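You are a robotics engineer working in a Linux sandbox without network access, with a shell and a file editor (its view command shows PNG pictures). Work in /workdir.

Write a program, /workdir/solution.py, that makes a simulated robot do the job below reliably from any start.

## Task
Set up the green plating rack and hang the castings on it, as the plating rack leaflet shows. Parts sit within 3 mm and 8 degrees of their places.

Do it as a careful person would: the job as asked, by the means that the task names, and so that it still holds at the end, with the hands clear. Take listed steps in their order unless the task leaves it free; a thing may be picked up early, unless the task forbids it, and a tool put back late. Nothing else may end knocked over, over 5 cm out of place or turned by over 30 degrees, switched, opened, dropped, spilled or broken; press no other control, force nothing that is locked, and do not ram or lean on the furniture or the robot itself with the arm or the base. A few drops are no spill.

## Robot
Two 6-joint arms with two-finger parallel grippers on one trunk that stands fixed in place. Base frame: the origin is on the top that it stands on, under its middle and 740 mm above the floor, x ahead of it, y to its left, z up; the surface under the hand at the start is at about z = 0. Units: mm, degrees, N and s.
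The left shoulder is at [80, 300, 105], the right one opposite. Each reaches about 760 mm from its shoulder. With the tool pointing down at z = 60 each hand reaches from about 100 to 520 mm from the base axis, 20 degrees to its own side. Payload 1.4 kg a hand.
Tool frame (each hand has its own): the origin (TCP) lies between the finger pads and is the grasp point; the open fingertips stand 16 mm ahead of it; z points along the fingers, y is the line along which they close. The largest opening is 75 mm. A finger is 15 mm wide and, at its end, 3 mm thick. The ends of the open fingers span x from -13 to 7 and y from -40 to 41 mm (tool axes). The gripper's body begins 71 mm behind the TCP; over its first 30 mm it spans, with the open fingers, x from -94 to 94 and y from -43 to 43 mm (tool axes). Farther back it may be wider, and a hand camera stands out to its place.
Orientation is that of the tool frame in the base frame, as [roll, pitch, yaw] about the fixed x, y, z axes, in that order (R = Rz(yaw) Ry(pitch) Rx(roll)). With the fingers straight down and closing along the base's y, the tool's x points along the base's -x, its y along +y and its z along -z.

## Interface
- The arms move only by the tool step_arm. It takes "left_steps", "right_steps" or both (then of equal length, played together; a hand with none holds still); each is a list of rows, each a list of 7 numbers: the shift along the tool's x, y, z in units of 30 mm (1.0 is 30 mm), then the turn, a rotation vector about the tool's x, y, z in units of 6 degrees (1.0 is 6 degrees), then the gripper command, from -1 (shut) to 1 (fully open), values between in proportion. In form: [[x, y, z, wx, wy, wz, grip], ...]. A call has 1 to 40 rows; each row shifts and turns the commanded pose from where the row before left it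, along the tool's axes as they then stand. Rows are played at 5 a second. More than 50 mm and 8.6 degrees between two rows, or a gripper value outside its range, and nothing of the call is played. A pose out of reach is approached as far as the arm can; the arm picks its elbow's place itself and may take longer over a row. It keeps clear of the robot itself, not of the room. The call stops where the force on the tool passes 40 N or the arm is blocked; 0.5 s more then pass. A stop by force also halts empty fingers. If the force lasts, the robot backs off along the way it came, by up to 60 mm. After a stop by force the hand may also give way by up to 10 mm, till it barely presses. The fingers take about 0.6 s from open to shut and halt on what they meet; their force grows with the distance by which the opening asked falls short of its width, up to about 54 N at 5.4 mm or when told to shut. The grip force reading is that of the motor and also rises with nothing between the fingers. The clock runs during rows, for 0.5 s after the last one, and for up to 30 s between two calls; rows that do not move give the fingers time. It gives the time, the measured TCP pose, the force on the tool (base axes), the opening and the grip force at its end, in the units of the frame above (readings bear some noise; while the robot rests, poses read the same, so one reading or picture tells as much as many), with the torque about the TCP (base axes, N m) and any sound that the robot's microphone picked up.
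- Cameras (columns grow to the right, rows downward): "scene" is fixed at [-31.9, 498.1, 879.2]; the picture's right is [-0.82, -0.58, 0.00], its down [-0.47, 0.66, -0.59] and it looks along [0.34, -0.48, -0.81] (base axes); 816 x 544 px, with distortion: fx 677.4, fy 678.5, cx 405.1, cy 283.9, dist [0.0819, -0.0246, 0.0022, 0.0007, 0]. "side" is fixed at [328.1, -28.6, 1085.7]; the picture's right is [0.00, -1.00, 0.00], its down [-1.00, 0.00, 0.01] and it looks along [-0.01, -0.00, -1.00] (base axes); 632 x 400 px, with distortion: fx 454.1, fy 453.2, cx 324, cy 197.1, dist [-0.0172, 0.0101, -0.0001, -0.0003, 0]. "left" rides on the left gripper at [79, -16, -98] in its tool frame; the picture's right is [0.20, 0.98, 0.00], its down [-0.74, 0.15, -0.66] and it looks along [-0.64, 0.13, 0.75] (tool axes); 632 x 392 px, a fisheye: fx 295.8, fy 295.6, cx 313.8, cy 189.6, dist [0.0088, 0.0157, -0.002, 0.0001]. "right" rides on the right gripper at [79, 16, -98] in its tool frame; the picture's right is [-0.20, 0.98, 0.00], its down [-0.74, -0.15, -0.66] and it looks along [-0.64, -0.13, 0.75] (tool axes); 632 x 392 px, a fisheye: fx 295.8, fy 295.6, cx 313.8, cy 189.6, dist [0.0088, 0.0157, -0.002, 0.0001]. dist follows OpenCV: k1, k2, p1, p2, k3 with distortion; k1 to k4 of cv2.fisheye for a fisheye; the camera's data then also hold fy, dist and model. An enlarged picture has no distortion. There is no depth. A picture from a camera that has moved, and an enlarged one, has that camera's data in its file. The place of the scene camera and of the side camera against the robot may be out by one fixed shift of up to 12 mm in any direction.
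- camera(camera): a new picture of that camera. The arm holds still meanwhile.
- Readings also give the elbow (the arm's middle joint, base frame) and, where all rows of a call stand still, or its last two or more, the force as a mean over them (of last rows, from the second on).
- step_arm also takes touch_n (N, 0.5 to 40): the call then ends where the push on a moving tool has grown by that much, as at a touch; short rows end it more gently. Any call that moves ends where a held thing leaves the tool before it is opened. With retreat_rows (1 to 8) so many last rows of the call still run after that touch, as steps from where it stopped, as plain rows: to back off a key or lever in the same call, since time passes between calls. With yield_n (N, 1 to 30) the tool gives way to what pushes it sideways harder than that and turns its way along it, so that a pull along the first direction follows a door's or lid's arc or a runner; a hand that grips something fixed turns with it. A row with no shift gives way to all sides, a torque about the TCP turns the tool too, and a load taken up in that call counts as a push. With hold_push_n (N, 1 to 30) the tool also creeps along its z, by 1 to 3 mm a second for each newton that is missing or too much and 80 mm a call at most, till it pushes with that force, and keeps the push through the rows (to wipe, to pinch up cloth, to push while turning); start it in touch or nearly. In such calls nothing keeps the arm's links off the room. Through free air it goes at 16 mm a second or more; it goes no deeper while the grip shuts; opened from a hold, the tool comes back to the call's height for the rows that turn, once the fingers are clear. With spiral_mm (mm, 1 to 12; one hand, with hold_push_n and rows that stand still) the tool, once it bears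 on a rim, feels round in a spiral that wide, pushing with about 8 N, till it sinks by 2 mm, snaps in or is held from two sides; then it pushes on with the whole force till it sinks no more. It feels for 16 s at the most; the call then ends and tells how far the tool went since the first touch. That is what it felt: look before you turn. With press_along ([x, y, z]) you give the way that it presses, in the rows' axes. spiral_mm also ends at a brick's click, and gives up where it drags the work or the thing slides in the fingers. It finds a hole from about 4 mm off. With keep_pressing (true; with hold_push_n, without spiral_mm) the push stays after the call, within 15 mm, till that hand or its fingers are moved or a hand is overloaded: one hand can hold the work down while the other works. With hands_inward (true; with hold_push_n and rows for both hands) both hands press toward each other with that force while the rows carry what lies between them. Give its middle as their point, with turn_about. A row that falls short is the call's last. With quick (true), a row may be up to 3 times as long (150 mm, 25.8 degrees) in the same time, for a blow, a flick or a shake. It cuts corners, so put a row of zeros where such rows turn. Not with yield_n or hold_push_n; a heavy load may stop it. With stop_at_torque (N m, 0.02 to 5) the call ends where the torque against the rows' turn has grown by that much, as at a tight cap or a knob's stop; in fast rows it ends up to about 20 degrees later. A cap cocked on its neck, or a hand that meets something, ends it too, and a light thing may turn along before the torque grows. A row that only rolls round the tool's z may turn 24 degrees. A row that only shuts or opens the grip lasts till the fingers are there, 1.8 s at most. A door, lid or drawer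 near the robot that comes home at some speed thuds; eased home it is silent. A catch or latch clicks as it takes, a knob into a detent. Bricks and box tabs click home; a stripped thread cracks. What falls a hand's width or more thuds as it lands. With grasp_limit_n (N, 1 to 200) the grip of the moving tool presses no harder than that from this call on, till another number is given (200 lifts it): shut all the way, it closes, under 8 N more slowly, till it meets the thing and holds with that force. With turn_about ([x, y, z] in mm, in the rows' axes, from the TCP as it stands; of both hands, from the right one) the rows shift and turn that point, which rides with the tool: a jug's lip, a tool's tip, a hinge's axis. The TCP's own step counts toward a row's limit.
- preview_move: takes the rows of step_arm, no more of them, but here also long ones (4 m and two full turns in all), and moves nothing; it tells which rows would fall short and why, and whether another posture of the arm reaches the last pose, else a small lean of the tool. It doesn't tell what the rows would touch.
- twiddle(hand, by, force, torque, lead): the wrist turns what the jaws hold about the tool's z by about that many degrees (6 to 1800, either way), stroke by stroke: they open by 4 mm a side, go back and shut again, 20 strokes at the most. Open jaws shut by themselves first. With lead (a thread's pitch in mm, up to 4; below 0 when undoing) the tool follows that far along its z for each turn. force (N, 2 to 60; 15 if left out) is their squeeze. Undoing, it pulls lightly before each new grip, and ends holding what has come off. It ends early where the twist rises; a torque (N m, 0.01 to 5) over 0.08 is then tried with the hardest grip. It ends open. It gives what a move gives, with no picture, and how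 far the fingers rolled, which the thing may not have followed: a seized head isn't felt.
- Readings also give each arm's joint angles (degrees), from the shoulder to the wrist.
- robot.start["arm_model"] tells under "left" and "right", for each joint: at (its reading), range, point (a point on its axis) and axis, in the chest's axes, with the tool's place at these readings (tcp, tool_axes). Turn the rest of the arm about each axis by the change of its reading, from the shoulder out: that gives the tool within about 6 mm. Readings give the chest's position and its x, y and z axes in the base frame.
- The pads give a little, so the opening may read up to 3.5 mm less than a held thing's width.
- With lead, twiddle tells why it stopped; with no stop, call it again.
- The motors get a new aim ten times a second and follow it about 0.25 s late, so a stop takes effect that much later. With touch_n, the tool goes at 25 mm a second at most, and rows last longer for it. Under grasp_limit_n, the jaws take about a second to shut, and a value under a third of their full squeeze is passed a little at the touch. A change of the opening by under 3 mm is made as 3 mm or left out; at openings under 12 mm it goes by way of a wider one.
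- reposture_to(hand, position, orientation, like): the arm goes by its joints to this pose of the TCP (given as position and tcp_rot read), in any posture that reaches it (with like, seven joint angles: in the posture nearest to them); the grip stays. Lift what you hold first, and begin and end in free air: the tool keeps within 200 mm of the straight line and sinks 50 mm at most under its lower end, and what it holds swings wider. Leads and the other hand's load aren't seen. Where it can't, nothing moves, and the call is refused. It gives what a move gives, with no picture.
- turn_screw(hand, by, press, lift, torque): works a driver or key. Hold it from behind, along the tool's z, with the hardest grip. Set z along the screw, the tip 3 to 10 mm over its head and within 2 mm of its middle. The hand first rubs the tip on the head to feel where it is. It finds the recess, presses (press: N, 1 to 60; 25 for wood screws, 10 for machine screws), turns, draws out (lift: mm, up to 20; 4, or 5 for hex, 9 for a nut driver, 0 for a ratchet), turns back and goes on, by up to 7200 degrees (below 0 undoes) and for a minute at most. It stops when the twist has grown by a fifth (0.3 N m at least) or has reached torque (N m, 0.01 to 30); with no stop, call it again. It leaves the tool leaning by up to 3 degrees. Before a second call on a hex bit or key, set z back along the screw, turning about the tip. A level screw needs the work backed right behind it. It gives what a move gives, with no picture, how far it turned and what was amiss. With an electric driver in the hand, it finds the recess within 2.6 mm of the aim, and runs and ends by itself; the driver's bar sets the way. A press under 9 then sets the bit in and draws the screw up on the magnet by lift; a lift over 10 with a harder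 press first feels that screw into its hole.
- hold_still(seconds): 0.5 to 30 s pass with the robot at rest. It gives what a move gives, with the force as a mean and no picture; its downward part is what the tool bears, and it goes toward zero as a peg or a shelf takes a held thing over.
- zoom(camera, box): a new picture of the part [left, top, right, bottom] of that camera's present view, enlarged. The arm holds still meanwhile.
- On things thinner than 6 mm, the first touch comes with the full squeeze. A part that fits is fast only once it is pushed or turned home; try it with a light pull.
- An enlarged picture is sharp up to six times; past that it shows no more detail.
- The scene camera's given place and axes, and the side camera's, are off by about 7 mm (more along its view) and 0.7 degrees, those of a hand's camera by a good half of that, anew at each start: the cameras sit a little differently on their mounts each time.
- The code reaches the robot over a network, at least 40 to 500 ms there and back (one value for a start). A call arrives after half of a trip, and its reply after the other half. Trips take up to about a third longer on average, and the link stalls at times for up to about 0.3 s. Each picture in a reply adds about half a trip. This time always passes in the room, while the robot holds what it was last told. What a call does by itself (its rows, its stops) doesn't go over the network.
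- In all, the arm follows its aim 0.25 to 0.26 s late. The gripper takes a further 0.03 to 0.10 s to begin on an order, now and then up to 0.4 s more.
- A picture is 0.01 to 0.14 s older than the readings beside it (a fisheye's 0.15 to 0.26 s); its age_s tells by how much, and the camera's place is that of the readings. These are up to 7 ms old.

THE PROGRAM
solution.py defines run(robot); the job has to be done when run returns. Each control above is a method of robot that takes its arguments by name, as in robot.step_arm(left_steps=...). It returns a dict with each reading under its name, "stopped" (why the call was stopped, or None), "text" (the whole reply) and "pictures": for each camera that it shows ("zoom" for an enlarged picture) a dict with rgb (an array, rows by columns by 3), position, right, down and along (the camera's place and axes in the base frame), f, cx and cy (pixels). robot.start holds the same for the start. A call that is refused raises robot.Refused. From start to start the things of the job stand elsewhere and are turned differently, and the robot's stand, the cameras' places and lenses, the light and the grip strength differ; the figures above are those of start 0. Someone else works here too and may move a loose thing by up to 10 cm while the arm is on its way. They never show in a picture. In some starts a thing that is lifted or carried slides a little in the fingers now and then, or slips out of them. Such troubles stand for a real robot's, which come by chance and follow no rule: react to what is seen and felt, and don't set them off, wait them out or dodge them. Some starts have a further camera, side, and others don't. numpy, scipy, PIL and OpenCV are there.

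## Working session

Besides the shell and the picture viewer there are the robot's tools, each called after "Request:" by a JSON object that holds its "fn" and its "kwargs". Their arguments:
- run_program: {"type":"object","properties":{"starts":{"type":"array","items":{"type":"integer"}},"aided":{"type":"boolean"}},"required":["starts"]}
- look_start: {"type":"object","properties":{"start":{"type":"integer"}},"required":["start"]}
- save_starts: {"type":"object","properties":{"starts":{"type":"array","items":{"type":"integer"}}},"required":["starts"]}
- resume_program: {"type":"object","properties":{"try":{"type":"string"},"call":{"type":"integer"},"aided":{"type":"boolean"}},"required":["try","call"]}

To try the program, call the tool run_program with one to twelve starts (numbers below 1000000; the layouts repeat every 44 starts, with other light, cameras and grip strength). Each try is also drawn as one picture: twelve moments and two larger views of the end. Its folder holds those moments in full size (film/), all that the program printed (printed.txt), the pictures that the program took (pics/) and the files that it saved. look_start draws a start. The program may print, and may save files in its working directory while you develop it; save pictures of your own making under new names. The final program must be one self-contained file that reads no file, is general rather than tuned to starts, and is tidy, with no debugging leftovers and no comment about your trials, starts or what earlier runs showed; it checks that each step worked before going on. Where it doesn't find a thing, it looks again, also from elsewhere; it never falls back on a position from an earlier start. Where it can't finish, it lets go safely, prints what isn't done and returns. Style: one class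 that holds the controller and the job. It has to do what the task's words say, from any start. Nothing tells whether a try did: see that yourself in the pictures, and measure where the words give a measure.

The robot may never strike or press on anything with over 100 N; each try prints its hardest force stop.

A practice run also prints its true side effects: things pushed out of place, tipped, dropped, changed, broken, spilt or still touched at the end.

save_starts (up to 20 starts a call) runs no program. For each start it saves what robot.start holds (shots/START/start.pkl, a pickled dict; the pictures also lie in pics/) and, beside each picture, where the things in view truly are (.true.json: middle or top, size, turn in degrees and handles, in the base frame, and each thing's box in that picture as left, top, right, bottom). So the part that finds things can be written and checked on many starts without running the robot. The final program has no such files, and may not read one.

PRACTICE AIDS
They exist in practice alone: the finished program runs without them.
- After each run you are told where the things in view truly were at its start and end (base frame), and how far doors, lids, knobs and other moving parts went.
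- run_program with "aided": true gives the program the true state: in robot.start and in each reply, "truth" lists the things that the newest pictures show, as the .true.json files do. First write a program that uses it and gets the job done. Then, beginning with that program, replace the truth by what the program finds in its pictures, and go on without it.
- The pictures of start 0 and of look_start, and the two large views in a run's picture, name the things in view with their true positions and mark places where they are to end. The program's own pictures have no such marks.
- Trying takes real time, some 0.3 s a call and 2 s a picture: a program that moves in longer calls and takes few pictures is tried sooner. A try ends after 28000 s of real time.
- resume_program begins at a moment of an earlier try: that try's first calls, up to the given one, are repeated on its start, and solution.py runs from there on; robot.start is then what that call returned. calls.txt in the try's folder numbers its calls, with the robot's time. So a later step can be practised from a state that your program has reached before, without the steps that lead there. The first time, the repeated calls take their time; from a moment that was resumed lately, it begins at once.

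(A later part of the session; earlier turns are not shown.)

```bash
cd /workdir && for n in $(seq 0 31); do ls shots/$n/pics | grep -c 'side.png' | tr '\n' ' '; done; echo; cat t.py mk.sh ed.py; cat src/p4.py
```

```text
1 1 1 1 1 1 1 1 1 1 1 1 1 1 1 1 1 1 1 1 1 1 1 1 1 1 1 1 1 1 1 1 
NOSIDE=False;MAXBAD=14;ATTEMPTS=10
def main(j):
    j.run()
#!/bin/bash
# mk.sh [test file] : dev build;  mk.sh final : clean build
cd /workdir
if [ "$1" = final ]; then cat src/p*.py > solution.py; else cat src/p*.py src/over.txt src/dbg.txt ${1:-t.py} > solution.py; fi
python3 -m py_compile solution.py && wc -l solution.py
import glob
def rep(a,b,n=1):
    hit=[f for f in glob.glob('/workdir/src/*') if a in open(f).read()]
    assert len(hit)==1,(len(hit),a[:70]);s=open(hit[0]).read();assert n==0 or s.count(a)==n,(s.count(a),a[:70]);open(hit[0],'w').write(s.replace(a,b))
def span(a,z,b):
    hit=[f for f in glob.glob('/workdir/src/p*') if a in open(f).read()];assert len(hit)==1,(len(hit),a[:70])
    s=open(hit[0]).read();assert s.count(a)==1,a;i=s.index(a);j=s.index(z,i+1) if z else len(s);open(hit[0],'w').write(s[:i]+b+s[j:])
    # ------------------------------------------------------------ looking

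    def camera_pose(self, name):
        if name in self.fixed:
            return self.fixed[name]
        arm = self.arms[name == 'right']
        return self.tool_pose(arm) @ arm.mount

    def raw_pixels(self, name, points):
        """Where points lie in a camera's own, distorted picture, and which of them are inside it."""
        lens, local = self.lenses[name], apply(inv(self.camera_pose(name)), points)
        local[:, 2] = np.maximum(local[:, 2], norm(local[:, :2], axis=1) / (1.1 if name in self.fixed else 5))
        matrix = np.array([[lens['f'], 0, lens['cx']], [0, lens.get('fy', lens['f']), lens['cy']], [0, 0, 1.]])
        dist = np.array(lens.get('dist', np.zeros(5)), float)
        model = cv2.fisheye if len(dist) == 4 else cv2
        at = model.projectPoints(local[:, None], np.zeros(3), np.zeros(3), matrix, dist)[0][:, 0]
        return at, ((at > 0) & (at < lens['rgb'].shape[1::-1])).all(1)

    def take_view(self, name, middle, size, focal_limit=np.inf, before=None):
        """An enlarged picture of that part of the camera's own."""
        whole = np.array(self.lenses[name]['rgb'].shape[1::-1])
        largest = whole if name in self.fixed else whole[[1, 1]]
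        size = largest * np.clip((size / largest).max(), whole[0] / 6 / largest[0], 1)
        corner = np.clip(middle - size / 2, 0, whole - size)
        picture = self.robot.zoom(camera=name, box=[int(v) for v in (*corner, *(corner + size))])['pictures']['zoom']
        scale = min(1., focal_limit / picture['f'])
        view = Bag(name=name, rgb=cv2.resize(picture['rgb'], None, fx=scale, fy=scale, interpolation=cv2.INTER_AREA),
                   f=picture['f'] * scale, centre=(np.array([picture['cx'], picture['cy']]) + .5) * scale - .5,
                   pose=self.camera_pose(name), cache={})
        view.hidden = self.robot_mask(view, before=before)
        return view

    def robot_mask(self, view, postures=None, before=None):
        """What the robot covers in a view, as it stands or with these arms, joint readings and tool poses."""
        postures = postures or [(arm, arm.q, self.tool_pose(arm)) for arm in self.arms]
        balls = np.vstack([MAST] + [self.body_balls(arm, q, tool, 0, 0) for arm, q, tool in postures if arm.name != view.name])
        balls = balls[(balls[:, 3] > 15) & (apply(inv(view.pose), balls[:, :3])[:, 2] > balls[:, 3])]
        hulls = balls[:, None, :3] + balls[:, None, 3:] * 1.15 * unit([*CORNERS, *np.eye(3), *-np.eye(3)])
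        mask = paint(view, hulls, before=before)
        for arm, _, tool in postures:
            mask |= grown(paint(view, hand_shape(arm.opening).hulls, tool), 1.5 + view.f / norm((tool - view.pose)[:3, 3]))
        return mask

    def look_at(self, name, points, margin, detail=5):
        """A view of these points and so many mm around them, with at most `detail` pixels a mm."""
        at, inside = self.raw_pixels(name, points)
        if not inside.any():
            inside[:] = True
        camera = self.camera_pose(name)[:3, 3]
        rays = np.asarray(points)[inside] - camera
        distance, farthest = np.percentile(norm(rays, axis=1), [50, 100])
        low, high = at[inside].min(0), at[inside].max(0)
        return self.take_view(name, (low + high) / 2, high - low + 2 * margin * self.lenses[name]['f'] / distance,
                              detail * distance, camera + unit(rays.mean(0)) * farthest)

    def wide_views(self, name):
        width, height = self.lenses[name]['rgb'].shape[1::-1]
        middles = [width / 2] if name in self.fixed else [.37 * width, .63 * width]
        return [self.take_view(name, np.array([x, height / 2]), np.array([width, height])) for x in middles]

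    def masked(self, view, *shown, margin=2):
        """What the robot and the known things, other than the tray and those `shown`, cover in a view."""
        mask = np.zeros_like(view.hidden)
        for thing in self.things:
            if thing.kind != 'tray' and all(thing is not x for x in shown):
                paint(view, SHAPES[thing.kind].hulls, thing.pose, mask)
        return grown(mask, margin) | view.hidden

    def masked_for(self, view, part):
        """What hides a part in a view, or would be taken for it."""
        mask, colour = np.zeros_like(view.hidden), SHAPES[part.kind].colour
        for thing in self.things:
            if thing is not part:
                shape = SHAPES[thing.kind]
                alike = colour == shape.colour or {colour, shape.colour} == {'copper', 'gold'}
                paint(view, shape.hulls, thing.pose, mask, None if alike else part.pose[:3, 3])
        return grown(mask, 2) | view.hidden

    def carry_along(self):
        """Brings up to date the poses of the rack, of what is on it and of what the hands hold."""
        self.rack.pose = frame(*self.errors[-3:-1], rz=self.errors[-1])
        for thing in self.things:
            if thing.seat:
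                thing.pose = self.rack.pose @ thing.on_rack
        for arm in self.arms:
            if arm.held:
                arm.held.pose = self.tool_pose(arm) @ arm.hold

    # ------------------------------------------------------------ the rack as a gauge

    def doubt_rack(self, shift, turn):
        self.errors_cov[-3:, -3:] += np.diag(np.square([shift, shift, turn]))

    def move_rack_to(self, pose):
        self.errors[-3:] = *pose[:2, 3], heading(pose)
        self.doubt_rack(8, 2)
        self.carry_along()

    def find_rack(self):
        """Looks for the frame anywhere on the table."""
        for left, right in ((75, 0), (30, 0), (75, 50)):
            self.park(self.arms[0], left)
            self.park(self.arms[1], right)
            for name in self.fixed:
                wide = self.wide_views(name)[0]
                guesses = rack_guesses(wide)
                view = self.look_at(name, apply(guesses[0], SHAPES['frame'].balls[:, :3]), 40)
                found = best_fit(view, SHAPES['frame'], guesses, [9, 9, 9, .7, .7, 4], view.hidden)
                if found.score > .5 and found.count > 300:
                    self.move_rack_to(found.pose)
                    return
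        raise Setback('the rack is not to be seen')

    def check_rack(self):
        """Looks for the frame anew if the last overviews don't show it where it was."""
        fits = [fit(view, SHAPES['frame'], self.rack.pose, spread([2.5, 2.5, .5, .1, .1, .5]), self.masked(view, self.rack), (4, 3))
                for view in self.overviews]
        found = max(fits, key=lambda found: found.count)
        if found.count > 150 and (found.score < .6 or norm((found.pose - self.rack.pose)[:3, 3]) > 6):
            self.find_rack()

    def gauge_shape(self):
        """The frame together with the bars that sit in it."""
        frame_shape, bar = SHAPES['frame'], SHAPES['bar']
        shifts = [thing.seat.pose[:3, 3] for thing in self.seated('bar')]
        edges = bar.edges[abs(bar.edges[:, 1]) < 96][::2]
        return union([Bag(edges=frame_shape.edges, hulls=frame_shape.hulls, boxes=[])]
                     + [Bag(edges=edges + np.r_[shift, np.zeros(10)], hulls=bar.hulls + shift, boxes=[])
                        for shift in shifts], 'green')

    def error_rows(self, pose_for):
        """How a pose that depends on the errors moves with each of them."""
        back = inv(pose_for(self.errors))
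        return np.array([twist(back @ pose_for(self.errors + nudge)) / .05 for nudge in .05 * np.eye(len(self.errors))]).T

    def correct_arm(self, arm, seen, surveyed):
        """Corrects an arm's errors by how far from its surveyed place the hand sees a point."""
        rider = inv(self.tool_pose(arm)) @ frame(*seen)
        rows = self.error_rows(lambda errors: self.tool_pose(arm, errors=errors) @ rider)[:3]
        weight, miss = inv(rows @ self.errors_cov @ rows.T + np.diag(np.square([2.5, 2.5, 1.2]))), surveyed - seen
        gain = self.errors_cov @ rows.T @ weight
        self.errors += gain @ miss / max(1, np.sqrt(miss @ weight @ miss / 15))
        self.errors_cov -= gain @ rows @ self.errors_cov
        self.carry_along()

    def sight_rack(self, arm, near=None):
        """Measures the rack with a hand's camera, which corrects both the rack's pose and the arm's errors."""
        arm.trim = np.eye(4)
        self.carry_along()
        points, lens = apply(self.rack.pose, SHAPES['frame'].balls[:, :3]), self.lenses[arm.name]
        if near is None:
            at, inside = self.raw_pixels(arm.name, points)
            column = np.clip(at[inside, 0].mean() - lens['cx'], -70, 70) if inside.any() else 0
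            view = self.take_view(arm.name, np.array([lens['cx'] + column, lens['cy']]), np.full(2, np.inf))
        else:
            view = self.look_at(arm.name, np.vstack([points[norm(points - near, axis=1) < 135], near + 25 * CORNERS]), 8)
        shape = self.gauge_shape()

        def seen(errors):
            return inv(self.tool_pose(arm, errors=errors) @ arm.mount) @ frame(*errors[-3:-1], rz=errors[-1])

        before = self.errors.copy(), self.errors_cov.copy()
        for doubt, noise in (((.2, .05), .4), ((1, .3), 1.2), ((6, 2), 1.2), (None, 1.2)):
            if doubt:
                self.doubt_rack(*doubt)
            else:
                self.move_rack_to(best_fit(view, shape, rack_guesses(view), [6, 6, 2, .5, .5, 4],
                                           view.hidden).pose)
            rows = self.error_rows(seen)
            cov = rows @ self.errors_cov @ rows.T + spread([noise] * 3 + [noise / 3] * 3, inv(seen(self.errors)))
            found = fit(view, shape, self.rack.pose, cov, self.masked(view, self.rack, *self.seated('bar')),
                        (20, 15, 11, 8, 6, 4, 3, 3))
            change = twist(inv(self.rack.pose) @ found.pose)
            if found.score > .55 and found.count > 40 and change @ inv(cov) @ change < 30:
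                gain = self.errors_cov @ rows.T @ inv(cov)
                self.errors += gain @ change
                self.errors_cov -= gain @ (cov - found.cov) @ gain.T
                self.carry_along()
                view.pose = self.rack.pose @ inv(found.pose) @ view.pose
                arm.trim = inv(self.tool_pose(arm)) @ view.pose @ inv(arm.mount)
                self.carry_along()
                return view
        self.errors, self.errors_cov = before
        self.carry_along()
        raise Setback(f'the {arm.name} hand does not see the rack where it was')

    def sight_fingers(self, arm):
        """Measures how a hand's camera sits on it."""
        shape, tool = hand_shape(arm.opening), self.tool_pose(arm)
        view = self.look_at(arm.name, apply(tool, shape.edges[:, :3]), 13)
        carry, nothing = carrier(arm.mount), np.zeros_like(view.hidden)
        cov = carry @ arm.mount_cov @ carry.T
        loose = cov + spread([.2, .2, .6, .05, .05, .05], arm.mount)
        starts = [slide(view, shape, tool @ frame(*depth * arm.mount[:3, 2]), loose, nothing)
                  for depth in np.linspace(-4.5, 4.5, 15) * np.sqrt(arm.mount_cov[2, 2])]
        found = fit(view, shape, tool, loose, nothing, (16, 12, 9, 7, 5, 4, 3), max(starts, key=lambda start: start[0])[1])
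        if found.score > .6:
            gain = cov @ inv(loose)
            arm.mount = inv(frame(*gain @ twist(inv(tool) @ found.pose))) @ arm.mount
            arm.mount_cov = inv(carry) @ (cov - gain @ (loose - found.cov) @ gain.T) @ inv(carry).T

    def viewpoints(self, arm):
        """Postures, well clear of everything and unlike each other, from which a hand sees the whole rack."""
        others = self.robot_balls([self.other(arm)])
        rng, middle, good = np.random.default_rng(0), apply(self.rack.pose, [0, 0, 110]), []
        for q in rng.uniform([-75, -22, 70, 25, -45, -80], [75, 25, 125, 82, 45, 80], (2500, 6)):
            tool = self.tool_pose(arm, q)
            seen = apply(inv(tool @ arm.mount), middle)
            if 230 < norm(seen) < 430 and (abs(seen[:2] / seen[2] - [0, -.15]) < [.45, .25]).all() and seen[2] > 0:
                balls = self.body_balls(arm, q, tool, 75)
                sideways = abs(balls[:, 1] - (middle[1] + 300 * arm.side) / 2).max() - abs(middle[1] - 300 * arm.side) / 2
                if balls[:, 2].min() > 105 and sideways < 90 and balls[:, 0].max() < middle[0] + 30 \
                        and self.gap(balls, others - [0, 0, 0, 20], enough=45) >= 45:
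                    good.append(q)
        chosen = sorted(good, key=lambda q: norm(q - arm.q))[:1]
        while good and len(chosen) < 7:
            chosen.append(max(good, key=lambda q: min(norm(q - taken) for taken in chosen)))
        return chosen

    def calibrate_arm(self, arm):
        sightings = 0
        for q in self.viewpoints(arm):
            try:
                self.travel(arm, q, 75)
                if arm.mount_cov[2, 2] > .5 ** 2:
                    self.sight_fingers(arm)
                self.sight_rack(arm)
                sightings += 1
            except Setback as setback:
                print(setback)
            if sightings == 5:
                break
        self.park(arm)

    def gauged_view(self, name):
        """A fixed camera's view of the rack, with the camera's pose measured against it; None if that fails."""
        view = self.look_at(name, apply(self.rack.pose, SHAPES['frame'].balls[:, :3]), 30)
        cov = spread([8, 8, 10, .6, .6, .6], inv(self.rack.pose) @ view.pose)
        found = fit(view, self.gauge_shape(), self.rack.pose, cov, self.masked(view, self.rack, *self.seated('bar')))
        view.pose = self.rack.pose @ inv(found.pose) @ view.pose
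        view.marks = np.float32(project(view, apply(self.rack.pose, CORNERS[::2] * [85, 125, 0])))
        return view if found.score > .5 and found.count > 200 else None

    # ------------------------------------------------------------ finding the loose parts

    def loose(self, kind):
        return [thing for thing in self.things if thing.kind == kind and not thing.seat]

    def seated(self, kind):
        return [thing for thing in self.things if thing.kind == kind and thing.seat]

    def missing(self, kind):
        return sum(seat.kind == kind for seat in self.seats) - sum(thing.kind == kind for thing in self.things)

    def is_wanted(self, kind, pose):
        """Whether a part seen there would be a new one, at a place that the hands have not found empty twice."""
        return (self.missing(kind) > 0 and all(norm((thing.pose - pose)[:3, 3]) > 15 for thing in self.loose(kind))
                and sum(norm(place - pose[:3, 3]) < 10 for place in self.empty_places) < 2)

    def note(self, kind, pose):
        self.things.append(Bag(kind=kind, pose=pose, seat=None, on_rack=None))

    def forget(self, thing):
        self.things = [other for other in self.things if other is not thing]
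        self.in_doubt = True
        if thing.seat:
            thing.seat.thing = None

    def top_under(self, point):
        """The height of the tray, of the rack's plate or of the table at a point."""
        tops = [(tray.pose, [80, 76], 12.) for tray in self.loose('tray')] + [(self.rack.pose, [85, 125], 4.)]
        return next((top for pose, half, top in tops if (abs(apply(inv(pose), point)[:2]) < half).all()), 0.)

    def identify(self, view, kind, blob):
        """The pose in which a part of this kind explains a patch best."""
        shape, hidden, top = SHAPES[kind], self.masked(view), self.top_under(blob.middle)
        pixel, guesses = project(view, blob.middle), []
        if kind == 'bar':
            spare = max(0, 231 - blob.length) / 2
            turns = [frame(rz=blob.heading + 90) @ frame(y=shift) for shift in {0, -spare, spare}]
        else:
            turns = [frame(rz=yaw) for yaw in range(0, 360 if kind == 'hook' else 180, 15)]
        for number, rest in enumerate(resting(kind)):
            in_slot = kind in RADIUS and number == 0 and top == 12
            for turn in turns[:1] if kind in RADIUS and number else turns:
                pose = frame(z=5 if in_slot else top) @ turn @ rest
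                middle = pose[:3, :3] @ shape.edges[:, :3].mean(0) + [0, 0, pose[2, 3]]
                guesses.append(frame(*(ground(view, pixel, middle[2]) - middle)) @ pose)
        found = best_fit(view, shape, guesses, [4, 4, 1, 1.5, 1.5, 3 if kind == 'bar' else 9], hidden)
        if kind == 'bar':
            turned = frame(*found.pose[:3, 3], rz=180) @ frame(*-found.pose[:3, 3]) @ found.pose
            found.pose = max(found.pose, turned, key=lambda pose: support(view, SHAPES['prongs'], pose, hidden))
        return found

    def tray_places(self, wide):
        """Sets of poses to try for the tray: the one in which it was last seen, then those that a wide view suggests."""
        yield from ([tray.pose] for tray in self.loose('tray'))
        allowed = (MAP_CELLS[..., :2] @ self.walls[:, :2].T + self.walls[:, 2] < -30).all(-1)
        allowed &= (norm(MAP_CELLS, axis=-1) < 750) & (MAP_CELLS[..., 0] > 100)
        for guess in tray_guesses(wide, self.masked(wide), allowed):
            yield [guess @ frame(rz=turn) for turn in (0, 90, -7, 83, 7, 97)]

    def find_tray(self, wide):
        """Finds the tray and the hoops that stand in its slots."""
        for guesses in self.tray_places(wide):
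            view = self.look_at(wide.name, apply(guesses[0], SHAPES['tray'].hulls[0]), 30)
            found = best_fit(view, SHAPES['tray'], guesses, [4, 4, .7, .2, .2, 3], self.masked(view))
            if found.count < 90 and len(guesses) == 1:
                return
            if found.count >= 90 and found.score > .75:
                break
        else:
            return
        pose = max(found.pose, found.pose @ frame(rz=180), key=lambda way:
                   sum(support(view, SHAPES[kind], way @ slot, view.hidden) for kind, slot in TRAY_SLOTS)
                   + sum(2 * way[:, 0] @ tray.pose[:, 0] for tray in self.loose('tray')))
        if not self.loose('tray'):
            self.note('tray', pose)
        tray = self.loose('tray')[0]
        if wide.name in self.fixed or norm((pose - tray.pose)[:3, 3]) > 15:
            tray.pose = pose
        for kind, slot in TRAY_SLOTS:
            if self.is_wanted(kind, pose @ slot):
                hidden = self.masked(view)
                found = fit(view, SHAPES[kind], pose @ slot, spread([1, 1.5, .7, .1, .1, .1]), hidden)
                if found.score > .45 and found.count > 40 and stands_out(view, SHAPES[kind], found.pose, hidden):
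                    self.note(kind, found.pose)

    def silver_blobs(self, wide):
        """Where silver hoops were set down, and small patches that are lighter and no warmer than what is around."""
        size = 2 * int(8 * wide.f / norm((wide.pose - self.rack.pose)[:3, 3])) + 1
        light = ndimage.white_tophat(tint(wide, 'silver'), size) > .13
        cool = tint(wide, 'copper') < cv2.blur(tint(wide, 'copper'), (4 * size, 4 * size)) + .005
        patches = ndimage.binary_closing(light & cool & (self.masked(wide) == 0), np.ones((size * 2 // 3,) * 2))
        return ([Bag(middle=pose[:3, 3], heading=0., length=36., width=36.) for kind, pose in self.set_aside
                 if kind == 'large hoop' and sample(wide.hidden, project(wide, pose[None, None, :3, 3]), 1) == 0]
                + [blob for blob in blobs(wide, patches, 10) if 22 < blob.length < 70 and norm(blob.middle) < 600])

    def warm_blobs(self, wide):
        found = [blob for blob in blobs(wide, (tint(wide, 'copper') > .22) & (self.masked(wide) == 0), 10)
                 if 14 < blob.length < 110]
        for blob in found:
            red, green, blue = blob.rgb
            blob.hue = (green - blue) / (red - blue)
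            blob.gold = blob.hue > .56
        return [blob for blob in found if blob.hue > .18]

    def find_parts(self, wide):
        """Adds the parts that a wide view shows and that are not known yet."""
        if self.missing('medium hoop') or self.missing('large hoop'):
            self.find_tray(wide)
        self.map_clutter()
        green = (tint(wide, 'green') > .14) & (self.masked(wide, margin=3) == 0)
        leads = [(blob, ['bar']) for blob in blobs(wide, green, 9) if 110 < blob.length < 300 and blob.width < 60]
        leads += [(blob, ['medium hoop'] if blob.gold else ['ring', 'hook']) for blob in self.warm_blobs(wide)]
        if self.searched_all or any(tried.kind == 'large hoop' for tried in self.tries):
            leads += [(blob, ['large hoop']) for blob in self.silver_blobs(wide)]
        for blob, kinds in sorted(leads, key=lambda lead: self.clutter_at(lead[0].middle)):
            if not any(self.missing(kind) for kind in kinds) or self.clutter_at(blob.middle) > 22:
                continue
            ends = apply(frame(*blob.middle, rz=blob.heading), CORNERS * [blob.length / 2, blob.width / 2, 0])
            view = self.look_at(wide.name, ends, 35)
            kind, found = max(((kind, self.identify(view, kind, blob)) for kind in kinds), key=lambda x: x[1].score)
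            share = found.count / outline_length(view, SHAPES[kind], found.pose)
            if share > .35 and found.score > max(.62, 1.1 - .6 * share) and self.is_wanted(kind, found.pose) \
                    and stands_out(view, SHAPES[kind], found.pose, self.masked(view)):
                self.note(kind, found.pose)

    def clutter_at(self, point):
        """How deep a point lies within things that are not the job's."""
        cell = np.round((point[:2] - MAP_LOW) / MAP_CELL).astype(int)
        return self.clutter_depth[tuple(cell)] if ((cell >= 0) & (cell < self.clutter_depth.shape)).all() else np.inf

    def seen_cells(self, masks):
        return np.any([sample(np.uint8(mask), project(view, MAP_CELLS)) > 0 for view, mask in zip(self.overviews, masks)], 0)

    def map_walls(self):
        """Takes a wall to stand wherever the bare table is seen to end at a wide, plain surface."""
        bare = ndimage.binary_opening(self.seen_cells(view.bare for view in self.overviews), np.ones((5, 5)))
        plain = ndimage.binary_opening(self.seen_cells(view.plain for view in self.overviews), np.ones((13, 13)))
        sides = ConvexHull(np.vstack([HOME_GROUND, MAP_CELLS[bare][:, :2]])).equations
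        beyond = MAP_CELLS[..., :2] @ sides[:, :2].T + sides[:, 2]
        strips = np.where(abs(beyond.max(-1) - 90) < 80, beyond.argmax(-1), -1)
        self.walls = sides[[plain[strips == k].sum() > .15 * (strips == k).sum() for k in range(len(sides))]]

    def map_clutter(self):
        """Maps where no fixed camera sees the bare table: leaflets, walls and whatever else stands about."""
        self.map_walls()
        for view in self.overviews:
            paint(view, [CORNERS * [88, 128, 5]], self.rack.pose, view.known)
            for thing in self.things:
                view.known |= grown(paint(view, SHAPES[thing.kind].hulls, thing.pose), 4)
        bare = self.seen_cells(view.bare for view in self.overviews)
        self.open_table = ndimage.binary_erosion(ndimage.binary_closing(bare, np.ones((8, 8))), iterations=2)
        taken = self.seen_cells(view.taken & (view.known == 0) for view in self.overviews)
        clutter = cv2.morphologyEx((taken & ~bare).astype(np.uint8), cv2.MORPH_OPEN, np.ones((2, 2), np.uint8))
        clutter = ndimage.binary_fill_holes(cv2.morphologyEx(clutter, cv2.MORPH_CLOSE, np.ones((5, 5), np.uint8)))
        clutter = ndimage.binary_opening(clutter, np.ones((4, 4)))
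        if clutter.any():
            inside = ndimage.distance_transform_edt(clutter) * MAP_CELL
            outside, nearest = ndimage.distance_transform_edt(~clutter, return_indices=True)
            labels = ndimage.label(clutter)[0]
            self.clutter_depth = inside - outside * MAP_CELL
            self.clutter_tall = np.isin(labels, labels[inside > 36])[tuple(nearest)] & (MAP_CELLS[..., 0] > 130)

    def overview(self, name):
        """A fixed camera's whole view, which is kept for the map."""
        wide = self.wide_views(name)[0]
        wide.bare, wide.taken, wide.plain = table_and_clutter(wide)
        wide.known = wide.hidden.copy()
        self.overviews = self.overviews[-5:] + [wide]
        return wide

    def survey(self):
        """Looks afresh, from one stance of the arms after another, until every loose part is known."""
        self.things = [thing for thing in self.things if thing.seat or thing.kind not in PARTS]
        self.overviews, self.in_doubt = [], False
        stances = [(75, 0, self.fixed), (-45, 45, [*self.fixed, 'left', 'right']), (0, 0, ['left', 'right', *self.fixed]),
                   (-75, 75, ['left', 'right']), (40, -40, ['left', 'right', *self.fixed])]
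        for left, right, names in stances:
            self.park(self.arms[0], left)
            self.park(self.arms[1], right)
            wides = {name: [self.overview(name)] for name in names if name in self.fixed}
            if len(self.overviews) == len(self.fixed):
                self.check_rack()
            for name in names:
                for wide in wides.get(name) or self.wide_views(name):
                    self.find_parts(wide)
                    if not any(self.missing(kind) for kind in PARTS):
                        self.map_clutter()
                        return
        self.empty_places, self.searched_all = [], True

    def raise_arm(self, arm):
        self.get_in_step(arm)
        self.sight_fingers(arm)
        self.drive(arm, [arm.q + [0, -22, 0, 0, 0, 0], PARKED - [0, 0, 15, 0, 0, 0], PARKED])

    def get_ready(self):
        """Finds the rack, and calibrates the arms and the cameras on it."""
        for name in self.fixed:
            self.overview(name)
        self.map_walls()
        self.find_rack()
        self.things = [self.rack]
        for arm in self.arms:
            self.calibrate_arm(arm)
        self.park(self.arms[0], 75)
        for name in self.fixed:
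            if view := self.gauged_view(name):
                self.fixed[name] = view.pose
```

```bash
cd /workdir && for d in runs/02[3-9]_* runs/030_*; do awk -v d=$(basename $d) '/\] pick /{k=$(NF-1)" "$NF} /PRINT.*(left the tool|has lost|has shifted)/{sub(/.*PRINT/,""); printf "%s %s:%s\n", d, k, substr($0,length($0)-34)}' $d/log.txt; done | cut -c1-90; ls -d runs/02[3-9]_* runs/030_* | wc -l
```

```text
024_start5 left bar:he bar has shifted in the left hand
028_start14 right hook: hook has shifted in the right hand
028_start14 right hook:manded pose is now the measured one
029_start17 left hook:manded pose is now the measured one
029_start19 right ring:manded pose is now the measured one
030_start22 right hook:manded pose is now the measured one
030_start25 left bar:he bar has shifted in the left hand
40awk: fatal: cannot open file `runs/027_start3/log.txt' for reading: No such file or directory
```

```bash
cd /workdir && ./w.sh 30.26 575 600 200 | grep -vE "fit#|rack \[" | cut -c1-150; ./w.sh 30.22 152 218 200 | grep -E "part bar|is \[|PRINT|->|identify bar" | cut -c1-120
```

```text
[577] settle 0 [-.7 -.4 .6 .2 -.2 .1] -> [-.7 -.4 .6 .2 -.2 .1] F [-.6, -.8, 1.8]
[578] grip 0 10.9 
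[580] seat_part right hook
[580] travel right
[582] travel left
[587] seen True [-1 .9 24.2] 
[587] settle 0 [-.8 .6 -1.8 -.9 -.4 .6] -> [-.8 .6 -1.8 -.9 -.4 .6] F [-.7, .3, 1.5]
[590] seen True [-.3 0 18.9] 
[590] settle 0 [-.5 .1 -1.6 .2 .3 .1] -> [-.5 .1 -1.6 .2 .3 .1] F [-3.5, -2.4, -1.5]
[591] settle 0 [.1 .7 -.3 -.2 .1 .1] -> [.1 .7 -.3 -.2 .1 .1] F [-.7, .4, 2.4]
[593] !! RACK MOVED [388.0, 33.0, 108.0] -85.0 0
[594] seen True [.3 -.2 .9] 
[594] before [.3 -.2 1.9 .6 -.1 -.1] 
[595] grip 21.8 21.9 
[596] inspect right hook
[598] MISS hook [.2 .6 .9] [1.1 69.8] yaw 70 
[598] turn_hook hook
[598] pick right hook 
[599] travel right
[155] -> right [305 199 9.] grasp [0 -42 11 -104 104 38.] via False 9.6
[159] is [310.0, 213.0, 9.0, -150.0, 0]
[159] PRINT the bar is not where it was
[166] fit#121 identify bar v76scene .74 n238 [306.4 202.7 9.1 119.7]
[178] -> right [306 203 9.] grasp [0 -51 12 -108 108 33.] via False 12.1
[182] is [310.0, 213.0, 9.0, -150.0, 0]
[182] PRINT the bar is not where it was
[189] fit#151 identify bar v91scene .72 n238 [306.4 202.7 9.1 119.7]
[194] fit#160 identify bar v96side 1.00 n238 [304.6 200.5 8.9 119.9]
[203] fit#169 identify bar v103side 1.00 n238 [304.6 200.5 8.9 119.9]
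[206] fit#170 identify bar .95 n238 [307.2 200 9 120.]
[207] fit#171 identify bar .95 n238 [307.2 200 9 120.1]
[210] fit#172 identify bar .94 n187 [303.8 217.5 9.2 121.5]
[210] -> right [304 217 9.] grasp [0 -42 11 -104 104 38.] via False 9.9
[214] is [310.0, 213.0, 9.0, -150.0, 0]
[214] PRINT the bar is not where it was
```

```bash
cd /workdir && ./w.sh 30.22 152 262 200 | grep -E "bar|is \[|PRINT|->|survey" | grep -v '!!' | cut -c1-120 | tail -32; python3 v.py r30.22 s400 121 160 172 'part cbar'; python3 - <<'E'
import cv2
m=cv2.imread('/workdir/m.png');print(m.shape)
E
```

```text
[194] fit#160 identify bar v96side 1.00 n238 [304.6 200.5 8.9 119.9]
[203] fit#169 identify bar v103side 1.00 n238 [304.6 200.5 8.9 119.9]
[206] fit#170 identify bar .95 n238 [307.2 200 9 120.]
[207] fit#171 identify bar .95 n238 [307.2 200 9 120.1]
[210] fit#172 identify bar .94 n187 [303.8 217.5 9.2 121.5]
[210] plan bar
[210] -> right [304 217 9.] grasp [0 -42 11 -104 104 38.] via False 9.9
[210] pick right bar 
[214] fit#173 part cbar .35 n276 [311.1 209.8 11.6 -59.8]
[214] fit#174 part cbar .41 n287 [326.7 214.8 2.1 -59.9]
[214] is [310.0, 213.0, 9.0, -150.0, 0]
[214] PRINT the bar is not where it was
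[215] survey
[221] fit#186 identify bar v115scene .74 n238 [306.3 202.6 9.1 119.7]
[226] fit#195 identify bar v120side 1.00 n238 [304.6 200.5 9 119.9]
[236] fit#206 identify bar v128side 1.00 n235 [304.6 200.5 8.9 119.9]
[239] fit#207 identify bar .95 n236 [306.9 200.3 8.9 120.]
[240] fit#208 identify bar .95 n238 [306.9 200.2 8.9 120.]
[243] fit#209 identify bar .88 n186 [299.5 212.8 9 120.7]
[243] plan bar
[243] -> right [299 213 9.] grasp [0 -33 12 -101 101 42.] via False 16.4
[243] pick right bar 
[247] fit#210 part cbar .36 n253 [306 207.3 11.3 -60.1]
[247] fit#211 part cbar .75 n224 [298.9 195.4 -5.3 -60.2]
[247] is [310.0, 213.0, 9.0, -150.0, 0]
[249] fit#212 part cbar .81 n267 [301 204.9 3.5 -60.]
[249] is [310.0, 213.0, 9.0, -150.0, 0]
[250] settle 0 [1.1 .8 0 -.1 -.1 -.] -> [1.1 .8 0 -.1 -.1 -.] F [-1.5, -5.9, -.4]
[253] fit#213 held cbar .83 n249 [-.4 3.54 -.67 -.08 -.2 -.19]
[253] seat_part right bar
[256] PRINT the right hand does not see the rack where it was
[258] settle 0 [-.4 1 1.3 .2 .2 .1] -> [-.4 1 1.3 .2 .2 .1] F [-.2, -.8, .0]
(2400, 1600, 3)
```

```bash
cd /workdir && ./lg.sh 30.22 | grep -E "fit#(1[01][0-9]|1[34][0-9]) " | grep "part cbar" | cut -c1-100;  python3 v.py r30.22 s400 121 160 172 173 174 210 211 212
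```

```text
[142] fit#105 part cbar .77 n250 [369.6 346.4 7.5 -83.]
[144] fit#106 part cbar .82 n202 [369.1 347.2 8.1 -82.7]
[159] fit#108 part cbar .00 n252 [304.5 199.9 9 -60.3]
[159] fit#109 part cbar .41 n277 [313.9 204.9 12.2 -61.]
[182] fit#138 part cbar .00 n265 [309.5 204.7 10.8 -60.4]
[182] fit#139 part cbar .41 n270 [319.8 211.8 7.9 -60.2]
```

View /workdir/m.png

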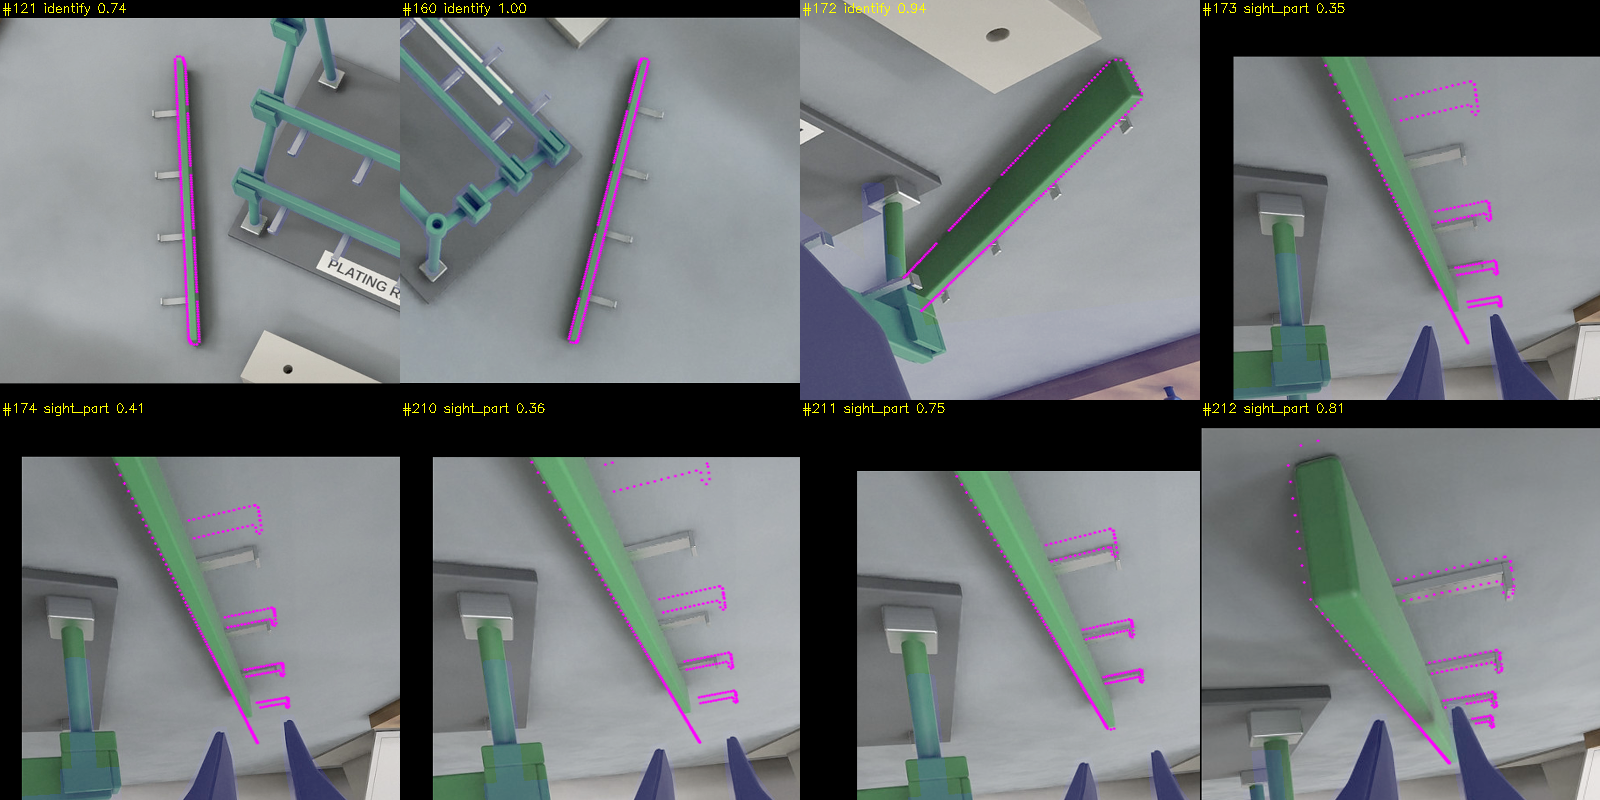

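```bash
cd /workdir && sed -n 1,215p src/p2.py
```

```text
# ---------------------------------------------------------------- fitting shapes to pictures
# A view is a picture without distortion: rgb, f, centre, the camera's pose, and a mask of what the robot hides.

EDGE_STRENGTH = {'green': .03, 'copper': .035, 'gold': .035, 'silver': .014, 'pale': .02, 'dark': .03}
BLEED = 1.  # pixels by which blur and glare may make a whole outline fatter or thinner
GOOD_SCORE = {'green': .5, 'copper': .42, 'gold': .45, 'silver': .42}


def pixels(view, local):
    return local[..., :2] / np.maximum(local[..., 2:], 1) * view.f + view.centre


def project(view, points):
    return pixels(view, apply(inv(view.pose), points))


def ground(view, pixel, height):
    """Where the ray through a pixel is at that height."""
    ray = view.pose[:3, :3] @ np.r_[pixel - view.centre, view.f]
    return view.pose[:3, 3] + ray * (height - view.pose[2, 3]) / min(ray[2], -1e-3)


def sample(image, at, outside=0):
    return cv2.remap(image, at.astype(np.float32), None, cv2.INTER_LINEAR, borderValue=outside)


def clipped(hull, level):
    """The part of a hull in which `level`, given at its corners, is positive."""
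    keep = level > 0
    if keep.all() or not keep.any():
        return hull[keep]
    shares = level[keep] / (level[keep] - level[~keep, None])
    return np.unique(np.vstack([hull[keep], *(hull[keep] + (hull[~keep, None] - hull[keep]) * shares[..., None])]), axis=0)


def paint(view, hulls, pose=np.eye(4), mask=None, before=None):
    """Marks the pixels that these hulls cover, optionally only with what is nearer than the point `before`."""
    mask = np.zeros(view.rgb.shape[:2], np.uint8) if mask is None else mask
    limit = np.array([0, 0, 1e5]) if before is None else apply(inv(view.pose), before)
    for hull in apply(inv(view.pose) @ pose, hulls):
        hull = clipped(hull, hull[:, 2] - 15)
        hull = clipped(hull, (limit - hull) @ limit)
        if len(hull):
            cv2.fillConvexPoly(mask, cv2.convexHull((8 * pixels(view, hull)).round().astype(np.int32)), 1, cv2.LINE_8, 3)
    return mask


def grown(mask, by):
    return cv2.dilate(mask, np.ones((2 * int(by) + 1,) * 2, np.uint8))


def tint(view, colour):
    """A picture that is the brighter the more a pixel has of this colour."""
    if colour not in view.cache:
        red, green, blue = cv2.split(cv2.GaussianBlur(view.rgb.astype(np.float32), (0, 0), .9))
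        if colour == 'green':
            value = (green - np.maximum(red, blue)) / (green + 30)
        elif colour in ('copper', 'gold'):
            value = (red - blue) / (red + blue + 25)
        elif colour == 'silver':
            value = np.log(red + green + blue + 90) + 2 * (blue - red) / (red + blue + 100)
        else:
            value = np.log(red + green + blue + 90) * (-1 if colour == 'dark' else 1)
        view.cache[colour] = value
    return view.cache[colour]


def colour_response(view, colour, at, normals):
    """How well the picture shows, at each pixel in `at`, an edge of that colour with that row's normal (1: just)."""
    if ('slope', colour) not in view.cache:
        value = tint(view, colour) / (-8 * EDGE_STRENGTH[colour])
        view.cache['slope', colour] = np.dstack([cv2.Sobel(value, -1, 1, 0), cv2.Sobel(value, -1, 0, 1)])
    slope = sample(view.cache['slope', colour], at)
    nx, ny = normals.astype(np.float32).T[:, :, None]
    across, along = slope[..., 0] * nx + slope[..., 1] * ny, slope[..., 1] * nx - slope[..., 0] * ny
    return (abs(across) if colour == 'silver' else across) - .8 * abs(along)


def edge_response(view, shape, points, at, normals):
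    """The same for the edges at these points of a shape."""
    response, bare = colour_response(view, shape.colour, at, normals), points[:, 0] < shape.coloured_from
    if bare.any():
        response[bare] = colour_response(view, 'silver', at[bare], normals[bare])
    return response


def outline(view, shape, pose, hidden):
    """The visible points of a shape's outline: in its own frame, as pixels, with their outward normals."""
    to_camera = inv(view.pose) @ pose
    edges = np.vstack([shape.edges, shape.edges])
    rays = unit(edges[:, :3] - inv(to_camera)[:3, 3])
    normals = unit(np.cross(edges[:, 3:6], rays)) * np.repeat([[1], [-1]], len(shape.edges), 0)
    keep = np.ones(len(edges), bool)
    for limit in (edges[:, 6:9], edges[:, 9:12]):
        glancing = shape.sheen * (edges[:, 12] > .4) * ((rays * limit).sum(1) > 0)
        keep &= (normals * limit).sum(1) >= glancing
    points = (edges[:, :3] + normals * edges[:, 12:])[keep]
    normals = unit(normals[keep] @ to_camera[:2, :3].T)
    local = apply(to_camera, points)
    at = pixels(view, local)
    keep = np.nonzero((local[:, 2] > 20) & (at > 5).all(1) & (at < np.subtract(hidden.shape[::-1], 6)).all(1))[0]
    covered = paint(view, shape.hulls, pose, hidden.copy())
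    for step in (1.7, 3.5):
        probe = (at[keep] + step * normals[keep]).round().astype(int)
        keep = keep[covered[probe[:, 1], probe[:, 0]] == 0]
    return points[keep], at[keep], normals[keep]


def outline_length(view, shape, pose):
    """How many points a shape's outline would have if nothing hid it and the picture had no border."""
    roomy = Bag(f=view.f, pose=view.pose, centre=view.centre + 800 - project(view, pose[:3, 3]))
    return max(1, len(outline(roomy, shape, pose, np.zeros((1600, 1600), np.uint8))[0]))


def sensitivity(view, pose, points, normals):
    """How far each point's pixel moves along its normal for a small motion of the shape."""
    to_camera = inv(view.pose) @ pose
    local = apply(to_camera, points)
    rows = np.c_[normals, -(normals * local[:, :2]).sum(1) / local[:, 2]] * view.f / local[:, 2:] @ to_camera[:3, :3]
    return np.c_[rows, np.radians(np.cross(points, rows))]


def slide(view, shape, pose, cov, hidden):
    """Moves a pose, within what its covariance allows, by the shift in the picture that suits its outline best."""
    points, at, normals = outline(view, shape, pose, hidden)
    if len(points) < 12:
        return 0., pose
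    moves = sensitivity(view, pose, np.tile(points.mean(0), (2, 1)), np.eye(2))
    blur = moves @ cov @ moves.T + np.eye(2)
    reach = np.minimum(np.ceil(1.5 * np.sqrt(np.diag(blur))), 45)
    shifts = 2 * np.mgrid[-reach[0]:reach[0] + 1, -reach[1]:reach[1] + 1].transpose(1, 2, 0)
    some = slice(None, None, 1 + len(at) // 160)
    motions = cov @ moves.T @ inv(blur) @ shifts.reshape(-1, 2).T
    moved = np.dstack([sensitivity(view, pose, points[some], np.tile(axis, (len(at[some]), 1))).astype(np.float32)
                       @ motions.astype(np.float32) for axis in np.eye(2)])
    response = edge_response(view, shape, points[some], at[some, None].astype(np.float32) + moved, normals[some])
    score = cv2.GaussianBlur(np.clip(response, 0, 1.5).mean(0).reshape(shifts.shape[:2]), (0, 0), .8)
    score = score * np.exp(-.03 * (shifts @ inv(blur) * shifts).sum(-1))
    return score.max(), pose @ frame(*motions[:, score.argmax()])


def nearest_edges(view, shape, points, at, normals, reach):
    """For each outline pixel, how far along its normal the likeliest edge lies, and whether there is one."""
    steps = np.arange(-reach - 1., reach + 2)
    response = edge_response(view, shape, points, at[:, None] + steps[:, None] * normals[:, None], normals)
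    before, here, after = response[:, :-2], response[:, 1:-1], response[:, 2:]
    merit = ((here >= before) & (here > after) & (here > 1)) * np.sqrt(abs(here)) * np.exp(-(steps[1:-1] / reach) ** 2)
    best = np.arange(len(at)), merit.argmax(1)
    bend = np.minimum(before[best] - 2 * here[best] + after[best], -1e-6)
    return steps[1:-1][best[1]] + np.clip((before[best] - after[best]) / (2 * bend), -.5, .5), merit[best] > 0


def fit(view, shape, guess, cov, hidden, reaches=(12, 9, 7, 5, 4, 3), start=None):
    """Fits a shape's pose to a view.  The score is the share of its visible outline that lies on an edge."""
    pose = slide(view, shape, guess, cov, hidden)[1] if start is None else start
    prior = information = inv(cov)
    for reach in reaches:
        points, at, normals = outline(view, shape, pose, hidden)
        count = len(points)
        if count < 12:
            return Bag(pose=guess, cov=cov, score=0., count=count)
        offsets, found = nearest_edges(view, shape, points, at, normals, reach)
        points, normals, targets = points[found], normals[found], (at + offsets[:, None] * normals)[found]
        for _ in range(3):
            misses = ((targets - project(view, apply(pose, points))) * normals).sum(1)
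            weights = (3 / reach) ** 2 / (1 + (4 * misses / reach) ** 2) / 2
            rows = sensitivity(view, pose, points, normals)
            rows -= weights @ rows / (weights.sum() + BLEED ** -2)
            information = rows.T @ (rows * weights[:, None]) + prior
            pull = rows.T @ (weights * misses) - prior @ twist(inv(guess) @ pose)
            pose = pose @ frame(*np.linalg.solve(information, pull))
    return Bag(pose=pose, cov=inv(information), score=(abs(misses) < 1.5).sum() / count, count=count)


def best_fit(view, shape, guesses, sigmas, hidden):
    """The best fit from several guesses, each uncertain by `sigmas` in upright axes."""
    starts = []
    for guess in guesses:
        cov = spread(sigmas, inv(guess) @ frame(*guess[:3, 3]))
        starts.append((*slide(view, shape, guess, cov, hidden), guess, cov))
    starts.sort(key=lambda start: -start[0])
    fits = [fit(view, shape, guess, cov, hidden, start=pose) for _, pose, guess, cov in starts[:4]]
    return max(fits, key=lambda found: found.score * found.count / (found.count + 30))


def likeliest(fits, colour, margin=.12):
    """The first of these fits unless it lacks that margin and a later one is clearly better; None if none is good."""
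    best = Bag(score=-1.)
    for found in fits:
        if found.score > best.score + .12 or found.score > GOOD_SCORE[colour] > best.score:
            best = found
        if best.score > GOOD_SCORE[colour] + margin:
            break
    return best if best.score > GOOD_SCORE[colour] else None


def support(view, shape, pose, hidden):
    """How strongly the picture shows a shape's outline just where it is."""
    points, at, normals = outline(view, shape, pose, hidden)
    if len(at) < 8:
        return 0.
    near = at[:, None] + np.arange(-1.5, 1.6)[:, None] * normals[:, None]
    return np.clip(edge_response(view, shape, points, near, normals).max(1), 0, 2).mean()


def stands_out(view, shape, pose, hidden):
    """Whether a shape has more of its colour than what is around it.  A silver outline alone also fits a hole."""
    body = paint(view, shape.hulls, pose)
    inside, around = (tint(view, shape.colour)[mask > hidden] for mask in (body, grown(body, 7) - grown(body, 2)))
    return min(len(inside), len(around)) > 10 and np.percentile(inside, 70) - np.percentile(around, 70) > .05


def changes(view, before):
    """The pixels that differ from an earlier view by more than a shadow; the views' `marks` are the same four points."""
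```

```bash
cd /workdir && sed -n 84,101p src/p1.py; grep -n "def bar_ends_show" -A14 src/p2.py; cat dv.py | head -20 | cut -c1-200
```

```text
                       rod([x + 6.3, y, top - 19], [rail_x, y, rail_z], 3.77)]
        for x in (-70, POST_X):
            pieces[0].boxes += brick([x - 8, y - 8, 0], [x + 8, y + 8, 10]).boxes
    pieces[0].boxes += brick([-85, -125, -9], [85, 125, 4]).boxes
    return union(pieces, 'green')


def bar_shape(with_body, with_prongs):
    """Origin in its middle, y along it, prongs toward -x; with the edges of its green body, its bare prongs or both."""
    body = [brick([-3, -115.5, -9], [3, 115.5, 9], 2, .9)]
    prongs = [brick([-25, y - 2.5, -9], [end, y + 2.5, top], 1.5, .2)
              for y in PRONGS for end, top in ((-3, -7), (-23.4, -3.5))]
    for piece in body * (not with_body) + prongs * (not with_prongs):
        piece.edges = piece.edges[:0]
    shape = union(body + prongs, 'green', -3.1, .27 * with_prongs)
    shape.balls = np.vstack([shape.balls, [[x, y, -6.5, 2.5] for x in (-22.5, -13) for y in PRONGS]])
    return shape

230:def bar_ends_show(view, pose, hidden):
231-    """Whether the green goes as far as a bar's ends and no farther.  Its outline also fits one prong along."""
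232-    for middle in (-142, -89, 89, 142):
233-        at = project(view, apply(pose, np.linspace([0, middle - 14, 6], [0, middle + 14, 6], 12)))[None]
234-        green = sample(tint(view, 'green'), at)[sample(hidden, at, 1) == 0]
235-        if len(green) > 5 and (np.median(green) > .1) != (abs(middle) < 100):
236-            return False
237-    return True
238-
239-
240-def rack_guesses(view):
241-    """Level poses at which the rack's frame covers the most green."""
242-    blur = 4 * view.f / max(250, norm(view.pose[:3, 3] - [350, 0, 100]))
243-    green = cv2.resize((tint(view, 'green') > .12).astype(np.uint8), None, fx=.5, fy=.5)
244-    green = cv2.morphologyEx(green, cv2.MORPH_TOPHAT, np.ones((2 * int(2.5 * blur) + 1,) * 2, np.uint8))
import pickle,json,glob,time,sys
_src=''.join(open(f).read() for f in sorted(glob.glob('/workdir/src/p*.py')));open('/tmp/all.py','w').write(_src);exec(compile(_src,'/tmp/all.py','exec'))
np.set_printoptions(suppress=True,linewidth=200,precision=2)
def mkview(p,C=None,k=1):
    if C is None:
        R=np.array([p['right'],p['down'],p['along']]).T;u,_,v=np.linalg.svd(R);C=frame(*p['position']);C[:3,:3]=u@v
    rgb=p['rgb'] if k==1 else cv2.resize(p['rgb'],None,fx=k,fy=k,interpolation=cv2.INTER_AREA)
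    return Bag(rgb=rgb,f=p['f']*k,centre=(np.array([p['cx'],p['cy']])+.5)*k-.5,pose=C,cache={},hidden=np.zeros(rgb.shape[:2],np.uint8))
def over(v,items,size=420,crop=True,hidden=None,txt=''):
    hd=v.hidden if hidden is None else hidden
    U=[outline(v,s,T,hd)[1] for s,T in items];h,w=v.rgb.shape[:2];lo=np.zeros(2);n=max(h,w)
    if crop and items:
        a=np.clip(project(v,apply(items[0][1],items[0][0].hulls.reshape(-1,3))),0,[w,h]);n=min(n,np.ptp(a,axis=0).max()*1.35+16);lo=(a.min(0)+a.max(0)-n)/2
    z=size/n;g=(255*(v.rgb[...,::-1]/255.)**.7).astype(np.uint8);g[...,0][hd>0]=g[...,0][hd>0]*.7+60
    im=cv2.warpAffine(g,np.array([[z,0,-z*lo[0]],[0,z,-z*lo[1]]]),(size,size if crop and items else int(h*z)),flags=cv2.INTER_CUBIC)
    for u in U:
        for x in u: cv2.circle(im,tuple(((x-lo)*z*8).round().astype(int)),6,(255,0,255),-1,16,3)
    cv2.putText(im,txt,(2,12),0,.42,(0,255,255));return im
def tile(ims,n):
    h=max(i.shape[0] for i in ims);w=max(i.shape[1] for i in ims);M=np.zeros((h*((len(ims)+n-1)//n),w*n,3),np.uint8)
```

```bash
cd /workdir && cat > a25.py <<'E'
from v import *
ims=[]
for r in sys.argv[1:]:
  D=load(r)
  for n,f in enumerate(D['fits']):
    if f['who']=='sight_part' and isinstance(f['guess'],list) and len(f['guess'])==3:
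        f,v,h,sh=fitview(D,n);P=f['guess'][0];t=time.time()
        G=[frame(*d)@P for d in itertools.product((-10,0,10),repeat=3)]
        g=best_fit(v,sh,G,[5,5,5,.7,.7,2],h)
        print(r,n,f['kind'],'%.2f'%f['score'],twist(inv(P)@f['pose']).round(),'-> %.2f'%g.score,twist(inv(P)@g.pose).round(),'%.1fs'%(time.time()-t))
        ims.append(over(v,[(sh,g.pose)],320,hidden=h,txt=f'{r} {n} {g.score:.2f}'))
show(ims,5)
E
python3 a25.py 30.22 30.21 30.31 30.24 29.15
```

```text
30.22 109 cbar 0.41 [-0. 11.  3. -2. -0. -1.] -> 0.87 [  3.   4. -17.  -1.   0.  -1.] 0.3s
30.22 139 cbar 0.41 [-1. 16. -1.  0.  0.  0.] -> 0.78 [  2.   0. -19.   0.   0.   0.] 0.2s
30.22 174 cbar 0.41 [14. 18. -7.  0.  0. -1.] -> 0.77 [ 19.  -1. -22.  -0.   0.  -1.] 0.2s
30.22 211 cbar 0.75 [ 15.  -9. -14.  -0.  -1.  -1.] -> 0.84 [ 16.  -0. -17.  -1.  -1.  -1.] 0.2s
30.22 250 cbar 0.72 [ 2. -5.  3. -0. -0.  1.] -> 0.69 [0. 4. 7. 0. 0. 1.] 0.2s
30.21 66 cbar 0.02 [-11.  -2.  -7.  -0.   0.  14.] -> 0.02 [-15. -10.  11.  -0.   0.  -0.] 0.1s
30.21 213 ring 0.20 [ 4. -6. -0.  0. -1. -3.] -> 0.21 [10. -8. -3. -0. -0. -0.] 0.2s
30.31 130 ring 0.11 [ -9.  10. -11.   2.   0.   0.] -> 0.15 [-13.   9. -11.  -0.   0.   0.] 0.2s
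30.31 155 ring 0.13 [-8.  0. -6.  1. -0. -0.] -> 0.17 [-2. 11. -9. -0. -0.  0.] 0.2s
30.31 407 large hoop 0.55 [-0. -3. -0.  0. -1.  1.] -> 0.55 [ 0. -3. -0.  0. -1.  1.] 0.2s
30.31 409 large hoop 0.61 [-5.  2. -2.  0.  0. -0.] -> 0.64 [-6.  2. -2.  0.  0. -0.] 0.2s
30.24 286 large hoop 0.54 [ 2.  0.  1. -0.  0.  1.] -> 0.67 [ 0. -3. -5. -0.  0.  0.] 0.2s
30.24 396 hook 0.00 [-1.  7. -4.  0.  0.  0.] -> 0.00 [-12.  -9.   9.   0.   0.   0.] 0.2s
29.15 301 medium hoop 0.16 [-11.  -2.   1.   0.   0.  -4.] -> 0.42 [ -9. -27.   6.   0.   0.   1.] 0.2s
29.15 542 hook 0.59 [ 0. -6. -1. -1.  1. -1.] -> 0.59 [ 0. -7.  0. -0.  2. -0.] 0.2s
```

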